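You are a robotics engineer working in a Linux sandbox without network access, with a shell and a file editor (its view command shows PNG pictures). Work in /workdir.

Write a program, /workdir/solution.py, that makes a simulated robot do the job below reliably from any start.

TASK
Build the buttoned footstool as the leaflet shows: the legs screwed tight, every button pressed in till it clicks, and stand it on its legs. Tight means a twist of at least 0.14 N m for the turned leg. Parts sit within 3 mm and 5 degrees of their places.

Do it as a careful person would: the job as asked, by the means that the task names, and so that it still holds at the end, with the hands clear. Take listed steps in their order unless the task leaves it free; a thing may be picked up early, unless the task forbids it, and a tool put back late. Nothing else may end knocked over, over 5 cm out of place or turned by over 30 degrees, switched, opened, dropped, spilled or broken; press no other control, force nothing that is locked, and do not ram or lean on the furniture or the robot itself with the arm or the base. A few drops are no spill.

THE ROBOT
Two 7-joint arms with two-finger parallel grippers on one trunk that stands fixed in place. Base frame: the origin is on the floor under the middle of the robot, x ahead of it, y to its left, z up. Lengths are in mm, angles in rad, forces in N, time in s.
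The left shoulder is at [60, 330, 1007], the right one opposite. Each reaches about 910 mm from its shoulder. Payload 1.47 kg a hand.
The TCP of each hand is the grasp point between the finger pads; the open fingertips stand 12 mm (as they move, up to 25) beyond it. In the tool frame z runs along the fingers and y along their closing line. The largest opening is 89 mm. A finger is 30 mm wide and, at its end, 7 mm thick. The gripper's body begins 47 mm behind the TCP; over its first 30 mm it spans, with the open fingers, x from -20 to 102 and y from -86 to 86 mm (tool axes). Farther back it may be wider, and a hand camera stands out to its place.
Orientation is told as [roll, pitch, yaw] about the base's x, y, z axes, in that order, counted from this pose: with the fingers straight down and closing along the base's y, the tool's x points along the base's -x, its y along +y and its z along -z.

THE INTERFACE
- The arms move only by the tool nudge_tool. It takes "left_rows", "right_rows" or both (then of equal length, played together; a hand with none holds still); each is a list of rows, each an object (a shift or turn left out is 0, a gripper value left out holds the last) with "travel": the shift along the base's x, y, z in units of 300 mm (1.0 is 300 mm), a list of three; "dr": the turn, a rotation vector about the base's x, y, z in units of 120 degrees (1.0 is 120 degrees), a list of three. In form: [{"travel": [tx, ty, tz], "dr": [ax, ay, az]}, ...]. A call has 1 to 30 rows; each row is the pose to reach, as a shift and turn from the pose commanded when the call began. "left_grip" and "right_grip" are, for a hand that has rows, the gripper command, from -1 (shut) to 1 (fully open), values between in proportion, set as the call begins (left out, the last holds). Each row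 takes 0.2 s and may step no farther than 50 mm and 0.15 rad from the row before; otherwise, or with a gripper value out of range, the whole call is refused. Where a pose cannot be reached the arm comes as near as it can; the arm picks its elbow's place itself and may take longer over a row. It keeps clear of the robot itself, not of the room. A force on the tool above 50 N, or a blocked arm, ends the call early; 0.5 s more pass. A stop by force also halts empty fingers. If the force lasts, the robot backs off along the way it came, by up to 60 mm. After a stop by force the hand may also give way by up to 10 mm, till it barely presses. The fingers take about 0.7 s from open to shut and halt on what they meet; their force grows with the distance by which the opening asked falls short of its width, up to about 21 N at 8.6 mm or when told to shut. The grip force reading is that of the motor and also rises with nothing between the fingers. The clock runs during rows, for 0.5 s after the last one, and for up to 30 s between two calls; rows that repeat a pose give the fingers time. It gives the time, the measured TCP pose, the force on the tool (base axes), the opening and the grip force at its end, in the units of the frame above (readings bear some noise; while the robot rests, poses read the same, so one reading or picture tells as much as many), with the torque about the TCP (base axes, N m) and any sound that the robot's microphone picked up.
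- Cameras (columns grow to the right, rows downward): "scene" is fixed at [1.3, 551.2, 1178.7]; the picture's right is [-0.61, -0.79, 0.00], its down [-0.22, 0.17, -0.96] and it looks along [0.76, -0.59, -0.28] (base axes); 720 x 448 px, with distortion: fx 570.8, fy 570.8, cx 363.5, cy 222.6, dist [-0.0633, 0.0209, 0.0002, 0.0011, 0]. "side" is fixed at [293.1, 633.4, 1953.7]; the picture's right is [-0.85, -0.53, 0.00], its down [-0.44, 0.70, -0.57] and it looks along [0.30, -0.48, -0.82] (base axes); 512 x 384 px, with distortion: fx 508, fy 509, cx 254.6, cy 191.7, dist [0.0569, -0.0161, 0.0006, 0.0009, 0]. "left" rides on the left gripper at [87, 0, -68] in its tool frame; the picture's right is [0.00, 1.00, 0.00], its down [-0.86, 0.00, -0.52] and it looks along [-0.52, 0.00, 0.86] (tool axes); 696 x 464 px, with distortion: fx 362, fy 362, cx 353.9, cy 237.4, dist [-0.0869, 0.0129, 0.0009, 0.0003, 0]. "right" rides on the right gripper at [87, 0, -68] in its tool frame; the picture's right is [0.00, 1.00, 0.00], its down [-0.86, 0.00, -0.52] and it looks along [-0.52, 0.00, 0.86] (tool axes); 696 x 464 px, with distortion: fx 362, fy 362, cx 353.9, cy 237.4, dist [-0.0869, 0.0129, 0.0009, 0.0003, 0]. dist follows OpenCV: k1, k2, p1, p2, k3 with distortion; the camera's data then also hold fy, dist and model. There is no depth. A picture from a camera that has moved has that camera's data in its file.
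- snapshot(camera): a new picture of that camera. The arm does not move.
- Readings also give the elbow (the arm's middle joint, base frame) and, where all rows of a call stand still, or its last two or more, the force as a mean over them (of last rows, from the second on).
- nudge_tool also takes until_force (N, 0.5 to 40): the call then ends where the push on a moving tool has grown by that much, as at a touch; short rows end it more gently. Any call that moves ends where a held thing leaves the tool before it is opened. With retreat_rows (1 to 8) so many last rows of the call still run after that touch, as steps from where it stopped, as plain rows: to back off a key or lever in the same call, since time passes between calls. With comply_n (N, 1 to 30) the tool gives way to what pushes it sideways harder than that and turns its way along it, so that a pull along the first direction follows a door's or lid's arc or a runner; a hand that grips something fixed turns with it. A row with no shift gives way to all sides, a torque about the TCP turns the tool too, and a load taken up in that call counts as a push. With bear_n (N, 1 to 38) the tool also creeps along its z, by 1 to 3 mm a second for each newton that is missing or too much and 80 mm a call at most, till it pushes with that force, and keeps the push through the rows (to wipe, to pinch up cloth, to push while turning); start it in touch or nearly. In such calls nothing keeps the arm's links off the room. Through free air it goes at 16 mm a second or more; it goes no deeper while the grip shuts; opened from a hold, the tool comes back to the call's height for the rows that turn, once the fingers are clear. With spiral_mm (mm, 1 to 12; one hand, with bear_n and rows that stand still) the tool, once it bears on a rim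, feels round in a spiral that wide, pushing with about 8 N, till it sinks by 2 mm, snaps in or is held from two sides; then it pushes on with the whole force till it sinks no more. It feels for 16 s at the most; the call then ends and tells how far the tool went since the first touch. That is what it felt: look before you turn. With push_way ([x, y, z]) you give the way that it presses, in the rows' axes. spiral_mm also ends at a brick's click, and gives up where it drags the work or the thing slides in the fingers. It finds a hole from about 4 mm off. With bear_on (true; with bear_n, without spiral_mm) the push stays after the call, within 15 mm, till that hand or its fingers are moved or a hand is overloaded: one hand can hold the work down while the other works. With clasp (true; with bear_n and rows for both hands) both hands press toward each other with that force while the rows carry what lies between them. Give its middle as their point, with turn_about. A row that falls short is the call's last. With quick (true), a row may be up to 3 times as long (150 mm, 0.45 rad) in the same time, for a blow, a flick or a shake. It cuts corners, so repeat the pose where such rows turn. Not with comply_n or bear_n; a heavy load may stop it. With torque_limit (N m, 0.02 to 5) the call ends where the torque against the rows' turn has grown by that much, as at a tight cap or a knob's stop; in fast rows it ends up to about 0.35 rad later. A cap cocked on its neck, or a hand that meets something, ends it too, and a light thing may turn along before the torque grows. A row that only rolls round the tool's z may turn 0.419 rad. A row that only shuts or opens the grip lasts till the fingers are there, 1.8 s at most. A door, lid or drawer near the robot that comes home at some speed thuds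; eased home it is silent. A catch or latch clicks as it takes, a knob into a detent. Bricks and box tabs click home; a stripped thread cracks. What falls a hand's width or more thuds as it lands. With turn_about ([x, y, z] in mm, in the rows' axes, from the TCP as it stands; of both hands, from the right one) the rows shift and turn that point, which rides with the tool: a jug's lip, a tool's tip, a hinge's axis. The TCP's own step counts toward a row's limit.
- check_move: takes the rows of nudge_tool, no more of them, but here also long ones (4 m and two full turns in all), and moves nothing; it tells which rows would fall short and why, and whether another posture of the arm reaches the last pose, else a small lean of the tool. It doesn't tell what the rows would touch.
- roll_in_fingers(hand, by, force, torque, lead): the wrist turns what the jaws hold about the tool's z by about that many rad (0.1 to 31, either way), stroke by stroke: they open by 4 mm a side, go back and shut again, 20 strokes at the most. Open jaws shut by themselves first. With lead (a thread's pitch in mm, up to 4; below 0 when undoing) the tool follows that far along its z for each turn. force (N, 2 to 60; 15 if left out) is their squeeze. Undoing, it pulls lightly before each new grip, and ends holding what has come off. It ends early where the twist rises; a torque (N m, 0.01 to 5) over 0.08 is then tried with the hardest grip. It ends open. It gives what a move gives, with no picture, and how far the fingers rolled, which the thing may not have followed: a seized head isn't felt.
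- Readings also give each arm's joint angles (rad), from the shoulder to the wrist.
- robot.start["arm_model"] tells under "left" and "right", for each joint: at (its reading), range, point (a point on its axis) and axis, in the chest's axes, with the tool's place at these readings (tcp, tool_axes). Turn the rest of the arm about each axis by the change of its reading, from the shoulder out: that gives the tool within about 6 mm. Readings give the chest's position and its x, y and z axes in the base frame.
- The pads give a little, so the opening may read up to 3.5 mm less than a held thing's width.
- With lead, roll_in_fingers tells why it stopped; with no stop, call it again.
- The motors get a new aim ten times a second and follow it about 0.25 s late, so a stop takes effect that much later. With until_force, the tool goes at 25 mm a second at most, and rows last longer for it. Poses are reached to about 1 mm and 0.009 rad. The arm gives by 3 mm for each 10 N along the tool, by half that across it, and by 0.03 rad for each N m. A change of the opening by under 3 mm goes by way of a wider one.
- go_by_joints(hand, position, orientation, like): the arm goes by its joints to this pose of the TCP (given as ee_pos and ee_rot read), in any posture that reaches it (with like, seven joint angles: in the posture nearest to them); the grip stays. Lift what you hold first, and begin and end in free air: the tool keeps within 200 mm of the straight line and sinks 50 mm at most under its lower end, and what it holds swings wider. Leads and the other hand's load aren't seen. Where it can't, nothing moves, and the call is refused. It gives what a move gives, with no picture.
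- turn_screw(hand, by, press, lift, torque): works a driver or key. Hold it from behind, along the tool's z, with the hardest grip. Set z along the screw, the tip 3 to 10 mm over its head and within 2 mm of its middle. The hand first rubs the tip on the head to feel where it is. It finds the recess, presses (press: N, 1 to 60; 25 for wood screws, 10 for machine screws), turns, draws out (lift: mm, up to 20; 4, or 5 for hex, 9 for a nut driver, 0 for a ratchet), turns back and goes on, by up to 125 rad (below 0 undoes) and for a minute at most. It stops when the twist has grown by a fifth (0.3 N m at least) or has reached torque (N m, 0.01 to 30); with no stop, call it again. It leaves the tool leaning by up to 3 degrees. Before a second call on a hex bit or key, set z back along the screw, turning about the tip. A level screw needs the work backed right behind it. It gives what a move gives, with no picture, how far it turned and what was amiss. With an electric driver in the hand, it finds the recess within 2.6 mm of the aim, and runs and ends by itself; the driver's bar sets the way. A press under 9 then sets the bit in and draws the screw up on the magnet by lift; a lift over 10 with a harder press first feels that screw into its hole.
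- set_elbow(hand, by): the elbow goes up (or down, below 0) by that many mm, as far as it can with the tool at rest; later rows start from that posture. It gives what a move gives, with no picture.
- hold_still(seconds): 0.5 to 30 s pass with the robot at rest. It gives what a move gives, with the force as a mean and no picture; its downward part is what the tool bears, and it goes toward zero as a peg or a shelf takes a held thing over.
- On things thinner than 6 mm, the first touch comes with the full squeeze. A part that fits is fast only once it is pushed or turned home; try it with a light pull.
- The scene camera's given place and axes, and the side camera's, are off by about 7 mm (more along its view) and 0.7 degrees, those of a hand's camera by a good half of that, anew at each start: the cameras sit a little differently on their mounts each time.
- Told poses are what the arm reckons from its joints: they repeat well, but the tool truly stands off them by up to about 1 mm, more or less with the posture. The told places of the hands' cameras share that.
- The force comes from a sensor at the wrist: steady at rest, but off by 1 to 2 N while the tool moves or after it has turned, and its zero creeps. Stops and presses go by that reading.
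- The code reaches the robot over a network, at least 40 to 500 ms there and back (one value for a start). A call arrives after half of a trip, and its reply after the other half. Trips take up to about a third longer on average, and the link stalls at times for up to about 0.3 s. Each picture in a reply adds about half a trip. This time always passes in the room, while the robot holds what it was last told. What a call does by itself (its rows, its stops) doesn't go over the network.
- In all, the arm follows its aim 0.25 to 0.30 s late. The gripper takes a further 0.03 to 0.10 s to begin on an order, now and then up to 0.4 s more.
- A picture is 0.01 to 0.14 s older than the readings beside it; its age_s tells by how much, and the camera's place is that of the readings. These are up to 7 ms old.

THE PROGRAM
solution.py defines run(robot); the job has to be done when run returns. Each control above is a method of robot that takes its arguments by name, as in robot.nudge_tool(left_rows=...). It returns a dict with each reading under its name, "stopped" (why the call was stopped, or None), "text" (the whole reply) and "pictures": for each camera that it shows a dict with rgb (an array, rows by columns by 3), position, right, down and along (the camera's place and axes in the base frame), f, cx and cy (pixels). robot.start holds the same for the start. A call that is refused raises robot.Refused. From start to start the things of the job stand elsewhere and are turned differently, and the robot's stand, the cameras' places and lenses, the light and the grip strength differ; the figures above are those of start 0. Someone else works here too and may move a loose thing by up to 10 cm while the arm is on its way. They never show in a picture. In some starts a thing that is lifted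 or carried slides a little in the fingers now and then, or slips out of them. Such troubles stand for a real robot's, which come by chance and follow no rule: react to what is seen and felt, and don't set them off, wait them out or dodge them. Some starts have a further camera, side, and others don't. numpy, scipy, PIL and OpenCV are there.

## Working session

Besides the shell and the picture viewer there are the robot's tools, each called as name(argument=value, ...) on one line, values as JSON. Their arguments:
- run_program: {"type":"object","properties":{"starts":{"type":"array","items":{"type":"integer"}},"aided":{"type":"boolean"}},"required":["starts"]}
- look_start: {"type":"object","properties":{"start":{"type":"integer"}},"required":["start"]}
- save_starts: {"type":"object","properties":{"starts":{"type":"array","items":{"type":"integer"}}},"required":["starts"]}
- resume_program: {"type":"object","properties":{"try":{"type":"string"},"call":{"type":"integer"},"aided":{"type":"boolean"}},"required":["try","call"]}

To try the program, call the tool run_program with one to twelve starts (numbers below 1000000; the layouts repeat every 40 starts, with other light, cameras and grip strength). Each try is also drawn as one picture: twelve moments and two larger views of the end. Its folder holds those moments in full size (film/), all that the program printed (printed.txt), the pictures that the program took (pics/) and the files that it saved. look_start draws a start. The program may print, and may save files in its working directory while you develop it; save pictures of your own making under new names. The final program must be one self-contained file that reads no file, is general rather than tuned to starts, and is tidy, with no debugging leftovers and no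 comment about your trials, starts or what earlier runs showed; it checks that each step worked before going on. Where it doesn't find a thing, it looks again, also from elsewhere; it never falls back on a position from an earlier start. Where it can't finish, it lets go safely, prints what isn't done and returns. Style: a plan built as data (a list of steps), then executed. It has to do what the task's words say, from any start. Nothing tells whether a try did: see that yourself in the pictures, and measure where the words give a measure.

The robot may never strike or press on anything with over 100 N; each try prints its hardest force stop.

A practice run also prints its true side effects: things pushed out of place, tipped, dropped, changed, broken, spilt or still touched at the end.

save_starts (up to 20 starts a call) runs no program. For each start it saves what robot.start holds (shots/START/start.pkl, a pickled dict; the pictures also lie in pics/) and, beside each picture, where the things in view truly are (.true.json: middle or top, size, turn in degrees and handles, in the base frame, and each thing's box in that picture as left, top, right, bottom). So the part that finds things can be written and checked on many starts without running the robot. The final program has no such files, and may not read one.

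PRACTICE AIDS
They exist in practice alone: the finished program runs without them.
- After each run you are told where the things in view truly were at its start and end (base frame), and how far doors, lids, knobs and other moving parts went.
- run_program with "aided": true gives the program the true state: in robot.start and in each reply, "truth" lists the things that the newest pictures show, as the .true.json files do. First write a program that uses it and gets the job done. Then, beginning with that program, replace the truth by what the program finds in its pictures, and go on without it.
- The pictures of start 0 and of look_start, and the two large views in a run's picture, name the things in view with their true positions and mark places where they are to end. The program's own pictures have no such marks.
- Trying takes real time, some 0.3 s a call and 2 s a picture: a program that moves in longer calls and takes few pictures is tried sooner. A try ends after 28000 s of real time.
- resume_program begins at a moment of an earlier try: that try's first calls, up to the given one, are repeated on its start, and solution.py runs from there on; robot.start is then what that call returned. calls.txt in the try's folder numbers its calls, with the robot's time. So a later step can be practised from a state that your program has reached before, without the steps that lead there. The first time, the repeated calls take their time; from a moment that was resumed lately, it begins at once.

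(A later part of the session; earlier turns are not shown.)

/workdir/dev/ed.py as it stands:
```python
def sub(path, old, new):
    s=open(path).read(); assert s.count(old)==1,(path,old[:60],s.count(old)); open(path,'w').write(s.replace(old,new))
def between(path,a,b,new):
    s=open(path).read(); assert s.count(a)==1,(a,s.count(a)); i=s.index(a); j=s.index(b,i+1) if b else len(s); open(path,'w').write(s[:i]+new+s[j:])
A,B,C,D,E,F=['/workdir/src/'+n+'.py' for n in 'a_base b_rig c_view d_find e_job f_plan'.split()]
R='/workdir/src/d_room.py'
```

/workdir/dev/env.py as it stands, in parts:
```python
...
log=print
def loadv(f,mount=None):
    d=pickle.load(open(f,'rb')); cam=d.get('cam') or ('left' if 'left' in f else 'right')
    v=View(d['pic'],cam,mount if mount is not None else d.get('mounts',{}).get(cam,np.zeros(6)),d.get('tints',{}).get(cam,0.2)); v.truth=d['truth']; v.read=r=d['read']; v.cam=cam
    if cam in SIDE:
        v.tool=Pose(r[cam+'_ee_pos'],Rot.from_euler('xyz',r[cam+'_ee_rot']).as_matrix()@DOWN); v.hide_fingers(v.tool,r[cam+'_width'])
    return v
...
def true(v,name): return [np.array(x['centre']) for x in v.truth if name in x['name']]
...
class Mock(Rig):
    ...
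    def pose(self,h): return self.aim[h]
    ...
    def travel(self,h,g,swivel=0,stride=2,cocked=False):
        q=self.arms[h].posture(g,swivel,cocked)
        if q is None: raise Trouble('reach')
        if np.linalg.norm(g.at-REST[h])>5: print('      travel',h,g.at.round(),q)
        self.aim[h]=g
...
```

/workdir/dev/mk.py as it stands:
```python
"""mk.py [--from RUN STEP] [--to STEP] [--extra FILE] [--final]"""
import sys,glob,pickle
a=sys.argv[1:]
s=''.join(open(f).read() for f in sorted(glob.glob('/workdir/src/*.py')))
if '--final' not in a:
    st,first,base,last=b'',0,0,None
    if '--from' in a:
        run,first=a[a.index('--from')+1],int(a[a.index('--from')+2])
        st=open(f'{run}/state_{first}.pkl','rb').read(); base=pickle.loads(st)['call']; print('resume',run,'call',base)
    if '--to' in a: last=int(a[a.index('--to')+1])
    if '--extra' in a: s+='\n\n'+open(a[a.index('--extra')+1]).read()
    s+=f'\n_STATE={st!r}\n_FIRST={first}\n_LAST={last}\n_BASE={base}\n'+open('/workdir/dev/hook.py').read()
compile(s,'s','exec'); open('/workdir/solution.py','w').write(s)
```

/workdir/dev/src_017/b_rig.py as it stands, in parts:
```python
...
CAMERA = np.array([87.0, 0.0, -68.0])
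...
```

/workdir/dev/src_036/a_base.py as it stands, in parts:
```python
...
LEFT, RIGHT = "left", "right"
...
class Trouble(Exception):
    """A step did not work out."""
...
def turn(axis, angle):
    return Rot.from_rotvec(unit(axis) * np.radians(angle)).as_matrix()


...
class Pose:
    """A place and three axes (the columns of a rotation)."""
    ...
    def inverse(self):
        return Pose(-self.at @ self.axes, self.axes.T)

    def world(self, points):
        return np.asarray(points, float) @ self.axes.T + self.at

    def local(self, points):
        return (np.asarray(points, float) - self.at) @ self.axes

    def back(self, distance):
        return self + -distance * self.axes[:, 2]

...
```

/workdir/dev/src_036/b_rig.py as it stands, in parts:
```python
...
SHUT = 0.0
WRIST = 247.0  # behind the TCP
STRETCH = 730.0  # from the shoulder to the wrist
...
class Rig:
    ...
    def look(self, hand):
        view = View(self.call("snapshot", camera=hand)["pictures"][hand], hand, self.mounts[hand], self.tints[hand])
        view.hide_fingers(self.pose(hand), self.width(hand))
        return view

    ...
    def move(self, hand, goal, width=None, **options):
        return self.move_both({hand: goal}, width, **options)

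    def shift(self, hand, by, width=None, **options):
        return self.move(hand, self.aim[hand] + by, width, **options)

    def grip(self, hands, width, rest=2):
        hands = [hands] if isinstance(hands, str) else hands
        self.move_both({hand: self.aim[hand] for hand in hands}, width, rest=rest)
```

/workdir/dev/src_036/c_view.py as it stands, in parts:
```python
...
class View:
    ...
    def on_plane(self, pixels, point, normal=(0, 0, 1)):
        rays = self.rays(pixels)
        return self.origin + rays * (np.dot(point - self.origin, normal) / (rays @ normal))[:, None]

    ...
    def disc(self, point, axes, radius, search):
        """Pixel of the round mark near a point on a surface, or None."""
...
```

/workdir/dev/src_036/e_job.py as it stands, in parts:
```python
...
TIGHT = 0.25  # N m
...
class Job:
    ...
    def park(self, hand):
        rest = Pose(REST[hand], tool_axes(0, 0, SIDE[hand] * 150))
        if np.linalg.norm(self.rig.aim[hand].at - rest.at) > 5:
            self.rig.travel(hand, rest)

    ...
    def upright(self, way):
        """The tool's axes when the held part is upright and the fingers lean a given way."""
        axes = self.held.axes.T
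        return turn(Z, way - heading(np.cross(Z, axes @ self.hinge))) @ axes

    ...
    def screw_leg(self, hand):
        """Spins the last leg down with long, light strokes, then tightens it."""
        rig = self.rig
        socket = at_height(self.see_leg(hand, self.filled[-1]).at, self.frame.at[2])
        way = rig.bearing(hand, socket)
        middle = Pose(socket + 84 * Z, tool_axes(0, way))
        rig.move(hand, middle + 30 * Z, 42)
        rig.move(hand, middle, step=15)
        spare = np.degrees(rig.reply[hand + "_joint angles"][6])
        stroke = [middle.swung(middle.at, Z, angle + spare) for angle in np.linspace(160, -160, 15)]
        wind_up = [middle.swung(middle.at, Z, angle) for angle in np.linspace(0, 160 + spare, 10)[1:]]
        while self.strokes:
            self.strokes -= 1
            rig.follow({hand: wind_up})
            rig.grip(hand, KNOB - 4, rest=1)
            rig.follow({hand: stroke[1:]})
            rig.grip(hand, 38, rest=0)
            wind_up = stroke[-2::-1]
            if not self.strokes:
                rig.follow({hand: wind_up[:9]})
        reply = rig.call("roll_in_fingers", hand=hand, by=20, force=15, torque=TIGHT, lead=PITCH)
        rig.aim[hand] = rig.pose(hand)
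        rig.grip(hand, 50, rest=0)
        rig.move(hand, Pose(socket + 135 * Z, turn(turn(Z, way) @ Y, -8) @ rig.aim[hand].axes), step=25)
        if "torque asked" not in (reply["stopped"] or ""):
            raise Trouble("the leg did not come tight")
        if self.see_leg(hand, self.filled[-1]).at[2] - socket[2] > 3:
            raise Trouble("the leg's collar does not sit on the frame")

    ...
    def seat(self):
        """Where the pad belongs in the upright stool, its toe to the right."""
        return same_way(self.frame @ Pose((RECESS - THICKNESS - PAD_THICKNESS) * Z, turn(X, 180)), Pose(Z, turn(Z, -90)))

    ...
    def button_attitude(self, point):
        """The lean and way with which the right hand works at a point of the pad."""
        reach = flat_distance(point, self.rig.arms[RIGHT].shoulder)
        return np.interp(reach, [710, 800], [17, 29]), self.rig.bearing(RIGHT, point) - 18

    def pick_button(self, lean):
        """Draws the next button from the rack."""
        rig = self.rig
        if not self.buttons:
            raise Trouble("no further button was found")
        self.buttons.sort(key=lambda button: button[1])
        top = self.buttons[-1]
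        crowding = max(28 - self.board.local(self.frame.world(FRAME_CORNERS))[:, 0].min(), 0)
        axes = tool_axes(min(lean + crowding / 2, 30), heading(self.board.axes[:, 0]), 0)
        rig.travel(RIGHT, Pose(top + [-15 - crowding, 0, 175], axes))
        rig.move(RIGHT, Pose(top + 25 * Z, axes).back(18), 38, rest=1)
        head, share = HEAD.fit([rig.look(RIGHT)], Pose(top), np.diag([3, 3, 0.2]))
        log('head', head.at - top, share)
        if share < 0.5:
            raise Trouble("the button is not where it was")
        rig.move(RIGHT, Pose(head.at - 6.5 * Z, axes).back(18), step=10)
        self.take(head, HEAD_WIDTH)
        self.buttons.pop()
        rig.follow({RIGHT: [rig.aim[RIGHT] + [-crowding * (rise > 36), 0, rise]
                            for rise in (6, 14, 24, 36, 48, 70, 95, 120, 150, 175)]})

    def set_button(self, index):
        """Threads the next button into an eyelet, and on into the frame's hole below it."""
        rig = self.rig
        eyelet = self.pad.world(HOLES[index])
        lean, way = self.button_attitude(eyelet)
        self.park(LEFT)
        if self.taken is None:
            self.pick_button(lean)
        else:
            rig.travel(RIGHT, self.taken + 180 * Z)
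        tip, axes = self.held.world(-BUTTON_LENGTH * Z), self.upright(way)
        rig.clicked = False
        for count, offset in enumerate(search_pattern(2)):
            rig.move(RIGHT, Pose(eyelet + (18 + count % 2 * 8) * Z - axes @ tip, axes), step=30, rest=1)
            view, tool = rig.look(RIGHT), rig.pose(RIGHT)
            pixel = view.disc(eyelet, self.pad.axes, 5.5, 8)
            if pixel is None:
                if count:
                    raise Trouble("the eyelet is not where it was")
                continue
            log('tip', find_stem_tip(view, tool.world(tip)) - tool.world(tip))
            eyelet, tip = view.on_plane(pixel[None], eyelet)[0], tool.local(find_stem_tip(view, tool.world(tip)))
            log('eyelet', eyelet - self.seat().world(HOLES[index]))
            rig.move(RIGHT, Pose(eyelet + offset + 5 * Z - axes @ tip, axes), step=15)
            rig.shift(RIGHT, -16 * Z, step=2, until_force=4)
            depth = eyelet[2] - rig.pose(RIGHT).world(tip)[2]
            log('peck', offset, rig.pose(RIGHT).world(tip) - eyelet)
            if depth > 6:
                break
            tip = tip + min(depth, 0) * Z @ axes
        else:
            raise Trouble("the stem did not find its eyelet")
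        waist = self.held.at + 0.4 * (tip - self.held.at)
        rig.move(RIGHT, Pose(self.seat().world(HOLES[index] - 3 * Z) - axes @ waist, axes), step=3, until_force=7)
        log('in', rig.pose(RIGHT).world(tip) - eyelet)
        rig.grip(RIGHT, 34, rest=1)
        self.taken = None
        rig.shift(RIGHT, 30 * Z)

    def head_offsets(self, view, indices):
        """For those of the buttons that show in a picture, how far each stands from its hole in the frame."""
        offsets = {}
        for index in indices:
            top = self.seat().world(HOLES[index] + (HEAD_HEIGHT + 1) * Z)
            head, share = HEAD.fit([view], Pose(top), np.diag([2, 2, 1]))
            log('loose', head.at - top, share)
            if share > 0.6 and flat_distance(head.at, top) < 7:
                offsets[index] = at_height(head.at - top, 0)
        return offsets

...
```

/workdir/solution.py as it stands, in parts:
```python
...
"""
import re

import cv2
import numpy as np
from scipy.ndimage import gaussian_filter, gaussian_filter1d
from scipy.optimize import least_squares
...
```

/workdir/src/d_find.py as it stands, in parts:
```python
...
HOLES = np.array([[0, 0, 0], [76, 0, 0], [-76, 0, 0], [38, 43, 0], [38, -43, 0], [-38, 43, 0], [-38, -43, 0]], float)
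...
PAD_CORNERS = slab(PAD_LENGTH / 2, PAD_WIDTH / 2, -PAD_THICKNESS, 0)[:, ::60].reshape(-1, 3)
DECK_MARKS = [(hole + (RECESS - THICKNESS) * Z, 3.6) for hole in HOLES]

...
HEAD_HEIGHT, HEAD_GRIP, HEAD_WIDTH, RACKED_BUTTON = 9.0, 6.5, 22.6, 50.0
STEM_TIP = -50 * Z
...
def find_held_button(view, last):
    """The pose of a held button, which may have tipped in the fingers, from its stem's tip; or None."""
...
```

```bash
cd /workdir && grep -n "CAMERA" dev/src_017/*.py | head -2; python3 - <<'E'
exec(open('dev/env.py').read())
for f in ('017_start3/v339','036_start81/v360','027_start50/v425'):
    v=loadv(f'runs/{f}.pkl'); tip=v.tool.world(18*Z)-43.5*Z; print(tip-v.origin, tip-true(v,'pad')[0]-18*Z)
E
python3 - <<'E'
exec(open('/workdir/dev/ed.py').read())
between(E,'    def set_button(self, index):','    def head_offsets','''    def set_button(self, index):
        """Threads the next button into an eyelet, and on into the frame's hole below it."""
        rig = self.rig
        eyelet = self.pad.world(HOLES[index])
        lean, way = self.button_attitude(eyelet)

        def tip_at(point):
            axes = self.upright(way)
            return Pose(point - axes @ self.held.world(STEM_TIP), axes)

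        self.park(LEFT)
        if self.taken is None:
            self.pick_button(lean)
        else:
            rig.travel(RIGHT, tip_at(eyelet + 80 * Z))
        rig.clicked = False
        for ahead in (0, 2.2, -2.2, 0, 4.5, -4.5, 7, -7):
            sight = self.upright(way) @ (self.held.world(STEM_TIP) - CAMERA)
            rig.move(RIGHT, tip_at(self.pad.world(PLAIN_CLOTH) + sight * 80 / sight[2]), step=30, rest=1)
            width = self.see_held_button()
            rig.move(RIGHT, tip_at(eyelet + 18 * Z), step=30, rest=1)
            view = rig.look(RIGHT)
            pixel = view.disc(eyelet, self.pad.axes, 5.5, 8)
            if pixel is None:
                raise Trouble("the eyelet is not where it was")
            eyelet = view.on_plane(pixel[None], eyelet)[0]
            log('eyelet', eyelet - self.seat().world(HOLES[index]), rig.width(RIGHT) - width)
            if abs(rig.width(RIGHT) - width) > 0.4:
                continue
            rig.move(RIGHT, tip_at(eyelet + turn(Z, way) @ [ahead, 0, 5]), step=15)
            rig.shift(RIGHT, -16 * Z, step=2, until_force=4)
            log('peck', ahead, (rig.pose(RIGHT) @ self.held).world(STEM_TIP) - eyelet)
            if self.stem_depth() > 6:
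                rig.move(RIGHT, tip_at(self.seat().world(HOLES[index] - 33 * Z)), step=3, until_force=7)
                log('in', (rig.pose(RIGHT) @ self.held).world(STEM_TIP) - eyelet)
            if self.stem_depth() > 15:
                break
            self.held += min(self.stem_depth(), 0) * self.held.axes[:, 2]
            rig.move(RIGHT, tip_at(eyelet + 18 * Z), step=15)
        else:
            raise Trouble("the stem did not find its eyelet")
        rig.grip(RIGHT, 34, rest=1)
        self.taken = None
        rig.move(RIGHT, rig.aim[RIGHT].back(12) + 20 * Z)

    def see_held_button(self):
        """Finds how the button sits in the fingers. Gives their opening, which changes if it tips any further."""
        view, tool = self.rig.look(RIGHT), self.rig.pose(RIGHT)
        button = find_held_button(view, tool @ self.held)
        if button is None:
            raise Trouble("the button was not found in the hand")
        log('tip', button.world(STEM_TIP) - (tool @ self.held).world(STEM_TIP))
        self.held = tool.inverse() @ button
        return self.rig.width(RIGHT)

    def stem_depth(self):
        return -self.pad.local((self.rig.pose(RIGHT) @ self.held).world(STEM_TIP))[2]

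''')
sub(E,'Pose(head.at - 6.5 * Z, axes)','Pose(head.at - HEAD_GRIP * Z, axes)')
sub(B,'''WRIST = 247.0''','''CAMERA = np.array([87, 0, -68])  # in the tool's axes
WRIST = 247.0''')
sub(D,'''DECK_MARKS =''','''PLAIN_CLOTH = -56 * Y  # far from all eyelets
DECK_MARKS =''')
sub(E,'''        if "torque asked" not in (reply["stopped"] or ""):
''','''        why = (reply["stopped"] or "").replace("the torque asked for", f"{TIGHT} N m")
        if not any(float(twist) > 0.75 * TIGHT for twist in re.findall(r"([\\d.]+) N m", why)):
''')
E
grep -n search_pattern src/*.py
```

```text
dev/src_017/b_rig.py:6:CAMERA = np.array([87.0, 0.0, -68.0])
dev/src_017/e_job.py:418:        sight = axes @ (tip - CAMERA)
[111.36  15.   -91.97] [-153.04  -12.47   80.01]
[102.1    8.35 -98.58] [ 0.73 -0.47 18.01]
[114.51  10.1  -80.14] [48.31 34.47 26.76]
src/e_job.py:15:def search_pattern(spacing):
src/e_job.py:376:        for offset in search_pattern(1.4):
```

```bash
cd /workdir && python3 - <<'E'
exec(open('/workdir/dev/ed.py').read())
sub(E,'for ahead in (0, 2.2, -2.2, 0, 4.5, -4.5, 7, -7):','for count, ahead in enumerate((0, 2.2, -2.2, 0, 4.5, -4.5, 7, -7)):')
sub(E,'''            rig.move(RIGHT, tip_at(eyelet + 18 * Z), step=30, rest=1)
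''','''            rig.move(RIGHT, tip_at(eyelet + (18 + count % 2 * 8) * Z), step=30, rest=1)
''')
sub(E,'''            if pixel is None:
                raise Trouble("the eyelet is not where it was")
            eyelet = view.on_plane(pixel[None], eyelet)[0]
            log('eyelet', eyelet - self.seat().world(HOLES[index]), rig.width(RIGHT) - width)
            if abs(rig.width(RIGHT) - width) > 0.4:
                continue
''','''            if pixel is None or abs(rig.width(RIGHT) - width) > 0.4:
                continue
            eyelet = view.on_plane(pixel[None], eyelet)[0]
            log('eyelet', eyelet - self.seat().world(HOLES[index]), rig.width(RIGHT) - width)
''')
sub('/workdir/dev/mk.py',"compile(s,'s','exec')","""else:
    import re
    s=re.sub(r'(?m)^ *log\\(.*\\n','',s)
compile(s,'s','exec')""")
E
python3 dev/mk.py --final && grep -n "log(" solution.py; wc solution.py; python3 dev/mk.py; for k in 'pad in hand' toe overlap laid stool; do echo "== $k"; for r in runs/036_*; do grep -h "# $k " $r/log.txt | sed -E "s/ +/ /g; s/# $k//" | tr '\n' ';' | sed "s/^/${r:14}/"; echo; done; done | cut -c1-150; grep -c "# push" runs/036_*/log.txt | tr '\n' ' ' | sed 's/runs.036_start//g; s/.log.txt//g'
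```

```text
300:        self.log = np.log(self.rgb + 8)
 1717 10377 87017 solution.py
== pad in hand
80  [ 7.01 0.11 -2.2 ] [ 0.27 0.26 -0.25];  [-0.53 -0.31 -0.05] [0.02 0.03 0.02];
81  [ 0.52 -0.24 -0.33] [-0.64 -0.08 -0.02];  [-0.35 0.13 0.24] [0.08 0.33 0.03];
82  [-7.86 -9.29 -1.61] [-0.01 -1.04 5.01];  [-1.07 -0.24 0.18] [ 0.06 -0.03 -0.19];
83  [ 0.4 0.24 -2.79] [ 0.5 -0.28 -0.05];  [-0.51 0.26 -0.17] [-0.09 -0.36 -0. ];
84  [-0.1 0.26 -1.17] [ 0.2 -0.26 0.16];  [-0.44 0.3 0.52] [0.14 0.16 0.05];
85  [ 2.27 -2.7 -2.48] [ 0.24 -0.46 -0.11];  [0.32 0.35 0.21] [ 0.11 -0.17 -0.07];
86  [ 1.34 -1.08 -0.46] [-0.28 0.34 -0.35];  [-0.06 -0.38 -0.23] [ 0.09 -0.1 0.05];
87  [-1.28 -1.59 -0.61] [0.02 0.41 0.4 ];  [-0.56 -0.08 -0.02] [ 0.23 -0.06 -0.01];
88  [ 1.29 -2.82 -0.04] [ 0.01 -0.17 -0.47];  [-0.39 0.36 0.2 ] [ 0.03 -0.07 0. ];
89  [-0.03 -0.51 0.12] [-0.28 -0.34 0.26];  [-0.41 0.25 -0.55] [ 0.3 0.05 -0.01];
90  [ 3.26 -2.84 -1.51] [ 0.32 -0.11 -0.13];  [-0.2 -0.11 -0.27] [ 0.19 0.14 -0.01];
91  [ 0.76 -0.59 -1.78] [ 0.21 0.13 -0.21];  [-0.26 0.32 -0.21] [ 0.08 -0.07 0.06];
== toe
80  [-9.05 -1.69 1.85] [14.09 0.22 -0.11];
81  [-9.59 -1.41 2.56] [14.27 0.2 -0.09];
82  [-9.53 -1.51 2.76] [14.11 0.12 -0.21];
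83  [-8.68 -1.11 4.16] [13.69 0. -0.11];
84  [-9.99 -1.14 2.71] [14.24 0.39 -0.09];
85  [-8.95 -2.32 2.6 ] [14.12 0.25 -0.38];
86  [-9.37 -1.19 2.76] [14.01 -0.35 0. ];
87  [-9.12 -1.18 3.33] [14.15 -0.43 -0.11];
88  [-9.75 -1.7 3.62] [13.94 -0.34 -0.25];
89  [-9.35 -1.54 2.51] [14.06 0.94 -0.13];
90  [-8.63 -1.39 2.28] [14.13 -0.44 -0.07];
91  [-9.72 -1.74 2.33] [14.2 -0.35 -0.22];
== overlap
80  27.7 [-119.29 0.42 -4.65];
81  33.47 [-122.88 0.69 -3.31];
82  42.47 [-123.51 0.93 4.09];
83  34.35 [-122.4 0.34 -2.8 ];
84  34.74 [-123.72 0.72 -0.16];
85  31.62 [-121.66 -0.97 -4.71];
86  32.6 [-122.63 0.56 -2.93];
87  36.0 [-123.25 0.58 0.34];
88  33.12 [-122.16 0.45 -0.23];
89  34.45 [-122.94 0.55 -1.55];
90  31.26 [-122.06 0.7 -4. ];
91  33.67 [-122.72 0.72 -1.36];
== laid
80  [ 0.29 0.31 -1.79] [0.37 0.29 0.07];
81  [-1.17 -0.24 6.07] [3.13 0.03 0.14];  [-0.25 -0.2 -0.69] [-0.08 -0.03 0.12];
82  [-28.97 1.06 6.43] [3.8 0.17 0.45];  [2.03 0.94 5.28] [ 3.58 -0.07 -0.35];  [-2.14 0.78 -1.77] [ 0.14 -0.17 -0.25];
83  [-1.59 0.69 5.37] [ 3.55 -0. -0.03];  [ 0.39 1.05 -1.61] [ 0.15 -0.05 -0.2 ];
84  [-2.28 0.47 6.93] [ 3.31 -0.06 0.02];  [ 0.54 0.41 -0.15] [ 0.04 -0.06 -0.35];
85  [-0.79 -1.12 5.76] [3.4 0.04 0.01];  [-1.17 0.77 -1.42] [-0.17 -0. 0.19];
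86  [ 0.26 -0.62 5.45] [3.22 0.26 0.46];  [-0.66 -0.32 -0.94] [-0. 0.3 0.36];
87  [-2.05 0.19 5.92] [3.44 0.03 0.4 ];  [-0.76 0.94 -0.07] [ 0.32 -0.23 0.2 ];
88  [-0.69 -0.67 7.04] [ 3.26 -0.07 0.07];  [ 0.57 -0.5 0. ] [ 0.05 -0.14 -0.16];
89  [-0.36 0.28 6.77] [3.21 0.29 0.19];  [ 0.65 0.38 -0.28] [-0.04 -0.1 0.04];
90  [-0.2 -0.28 6.36] [3.13 0.23 0.38];  [ 0.45 0.12 -0.49] [ 0.07 -0.15 0.09];
91  [-1.37 -0.67 5.9 ] [3.42 0.2 0.25];  [-0.64 0.33 -0.47] [ 0.22 -0.1 0.01];
== stool
80  [-17.86 -20.98 0. ] 5.95 0.0;  [-0.81 1.76 0. ] -0.25 0.96;  [-1.65 -1.71 0. ] -0.17 0.65;
81  [-20.99 -15. 0. ] 6.0 0.0;  [-0.19 0.93 0. ] -0.26 1.0;  [-1.19 0.76 0. ] -0.1 0.89;  [-1.05 -1.65 0. ] -0.05 0.8;
82  [20.96 -2.95 0. ] -0.01 0.0;  [0.21 1.81 0. ] -0.5 1.0;  [-3.5 0.98 0. ] 0.66 0.68;  [ 0.04 -0.08 0. ] -0.08 0.58;  [-0.18 -3.31 0. ] -0.02 0.62;
83  [-15. -12. 0.] 6.0 0.0;  [-0.31 2.02 0. ] -0.15 0.98;  [-1.08 1.95 0. ] -0.18 0.68;  [-0.64 -1.72 0. ] -0.17 0.65;
84  [-14.37 -14.95 0. ] 4.18 0.0;  [-0.08 1.02 0. ] -0.2 0.99;  [-0.65 0.61 0. ] -0.08 0.92;  [-0.57 -1.15 0. ] -0.04 0.94;
85  [-21. -15. 0.] 6.0 0.0;  [-0.78 0.79 0. ] -0.59 1.0;  [-1.79 0.75 0. ] -0.45 0.67;  [-1.52 -2.77 0. ] -0.34 0.66;
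86  [-22.98 -15.15 0. ] 4.9 0.27;  [-0.59 1.51 0. ] 0.08 0.99;  [-1.69 0.97 0. ] 0.05 0.68;  [-1.4 -0.99 0. ] 0.01 0.78;
87  [-24. -14.99 0. ] 6.0 0.0;  [-0.21 1.7 0. ] 0.05 1.0;  [-0.55 1.3 0. ] -0.11 0.8;  [0.66 0.01 0. ] -0.11 0.93;
88  [-21.02 -18. 0. ] 3.87 0.11;  [-0.56 0.83 0. ] -0.39 1.0;  [-1.08 0.22 0. ] -0.25 0.97;  [-0.79 -1.08 0. ] -0.23 0.93;
89  [-21. -18. 0.] 6.0 0.0;  [-0.68 1.32 0. ] -0.05 1.0;  [-0.52 0.74 0. ] -0.18 0.86;  [-0.52 -1.52 0. ] -0.13 0.8;
90  [-23.76 -17.99 0. ] 4.01 0.12;  [-0.26 1.36 0. ] -0.08 0.99;  [-0.92 0.61 0. ] -0.01 0.92;  [-0.75 -1.36 0. ] -0.05 0.89;
91  [-22.97 -14.96 0. ] 4.27 0.24;  [-0.56 1.58 0. ] -0.21 1.0;  [-1.53 1.44 0. ] -0.19 0.82;  [-0.55 -0.53 0. ] -0.24 0.85;
80:0 81:1 82:3 83:1 84:1 85:1 86:1 87:1 88:1 89:1 90:1 91:1 
```

```bash
cd /workdir && f(){ sed -E 's/ q \[.*//' | cut -c1-150; }; for s in 80 81 84; do grep -v TRUE runs/036_start$s/log.txt | grep -B4 "# overlap" | f; done; sed -n '/def lay_pad/,/def fit_pad/p' dev/src_027/e_job.py | tail -16
```

```text
   # toe [-9.05 -1.69  1.85] [14.09  0.22 -0.11]
361 nudge L t 736.7 [713.8, 103.7, 936.3] F [-0.1, -0.6, -1.7] T [0.16, 0.02, -0.02] w 36.0 g 24.3
362 nudge L t 738.8 [713.7, 100.8, 935.9] F [-0.3, 0.5, -0.6] T [0.2, 0.0, 0.01] w 36.0 g 23.8
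      ! stopped in row 8 (left hand): touch
   # overlap 27.7 [-119.29    0.42   -4.65]
   # toe [-9.59 -1.41  2.56] [14.27  0.2  -0.09]
314 nudge L t 650.7 [713.9, 82.9, 935.1] F [0.0, 1.2, 0.8] T [0.22, -0.01, -0.03] w 35.9 g 28.0
315 nudge L t 652.1 [713.9, 82.9, 935.1] F [0.5, 0.7, 1.0] T [0.21, -0.01, 0.0] w 35.9 g 27.7
      ! stopped in row 4 (left hand): touch
   # overlap 33.47 [-122.88    0.69   -3.31]
   # toe [-9.99 -1.14  2.71] [14.24  0.39 -0.09]
314 nudge L t 648.5 [705.1, 99.5, 937.7] F [-3.8, 1.4, 7.0] T [0.56, 0.04, 0.14] w 36.0 g 28.1
315 nudge L t 650.1 [705.1, 99.7, 937.3] F [-0.2, -0.1, -0.6] T [0.2, 0.01, 0.01] w 36.0 g 28.3
      ! stopped in row 5 (left hand): touch
   # overlap 34.74 [-123.72    0.72   -0.16]
        edge, inward = self.pad.world(spot), -unit(at_height(self.pad.axes @ out, 0))
        hand = min(SIDE, key=lambda side: flat_distance(edge, rig.arms[side].shoulder))
        lean = np.interp(flat_distance(edge, rig.arms[hand].shoulder), [660, 830], [6, 38])
        axes = tool_axes(lean, rig.bearing(hand, edge))
        tool = poke(edge - 11 * Z, axes)
        tips = tool.world([[x, y, tip_length(SHUT) - z] for x in range(-15, 16, 2) for y in (7, -7) for z in range(12)])
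        tool += -((tips[tips[:, 2] < edge[2]] - edge) @ inward).max() * inward
        log('push', hand, spot, excess(spot, out))
        self.park(OTHER[hand])
        rig.travel(hand, tool + (60 * Z - 8 * inward))
        rig.move(hand, tool + -8 * inward, SHUT, step=15, rest=1)
        rig.move(hand, tool + (min(excess(spot, out), 40) + extra) * inward, step=1.5, until_force=6)
        rig.shift(hand, -6 * inward, step=3)
        rig.shift(hand, 60 * Z, 50)

    def fit_pad(self):
```

```bash
cd /workdir && wc -l src/* && cat dev/ed.py dev/mk.py
```

```text
   98 src/a_base.py
  181 src/b_rig.py
  212 src/c_view.py
  277 src/d_find.py
   85 src/d_room.py
  839 src/e_job.py
   53 src/f_plan.py
 1745 total
def sub(path, old, new):
    s=open(path).read(); assert s.count(old)==1,(path,old[:60],s.count(old)); open(path,'w').write(s.replace(old,new))
def between(path,a,b,new):
    s=open(path).read(); assert s.count(a)==1,(a,s.count(a)); i=s.index(a); j=s.index(b,i+1) if b else len(s); open(path,'w').write(s[:i]+new+s[j:])
A,B,C,D,E,F=['/workdir/src/'+n+'.py' for n in 'a_base b_rig c_view d_find e_job f_plan'.split()]
R='/workdir/src/d_room.py'
"""mk.py [--from RUN STEP] [--to STEP] [--extra FILE] [--final]"""
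import sys,glob,pickle
a=sys.argv[1:]
s=''.join(open(f).read() for f in sorted(glob.glob('/workdir/src/*.py')))
if '--final' not in a:
    st,first,base,last=b'',0,0,None
    if '--from' in a:
        run,first=a[a.index('--from')+1],int(a[a.index('--from')+2])
        st=open(f'{run}/state_{first}.pkl','rb').read(); base=pickle.loads(st)['call']; print('resume',run,'call',base)
    if '--to' in a: last=int(a[a.index('--to')+1])
    if '--extra' in a: s+='\n\n'+open(a[a.index('--extra')+1]).read()
    s+=f'\n_STATE={st!r}\n_FIRST={first}\n_LAST={last}\n_BASE={base}\n'+open('/workdir/dev/hook.py').read()
else:
    import re
    s=re.sub(r'(?m)^ *log\(.*\n','',s)
compile(s,'s','exec'); open('/workdir/solution.py','w').write(s)
```

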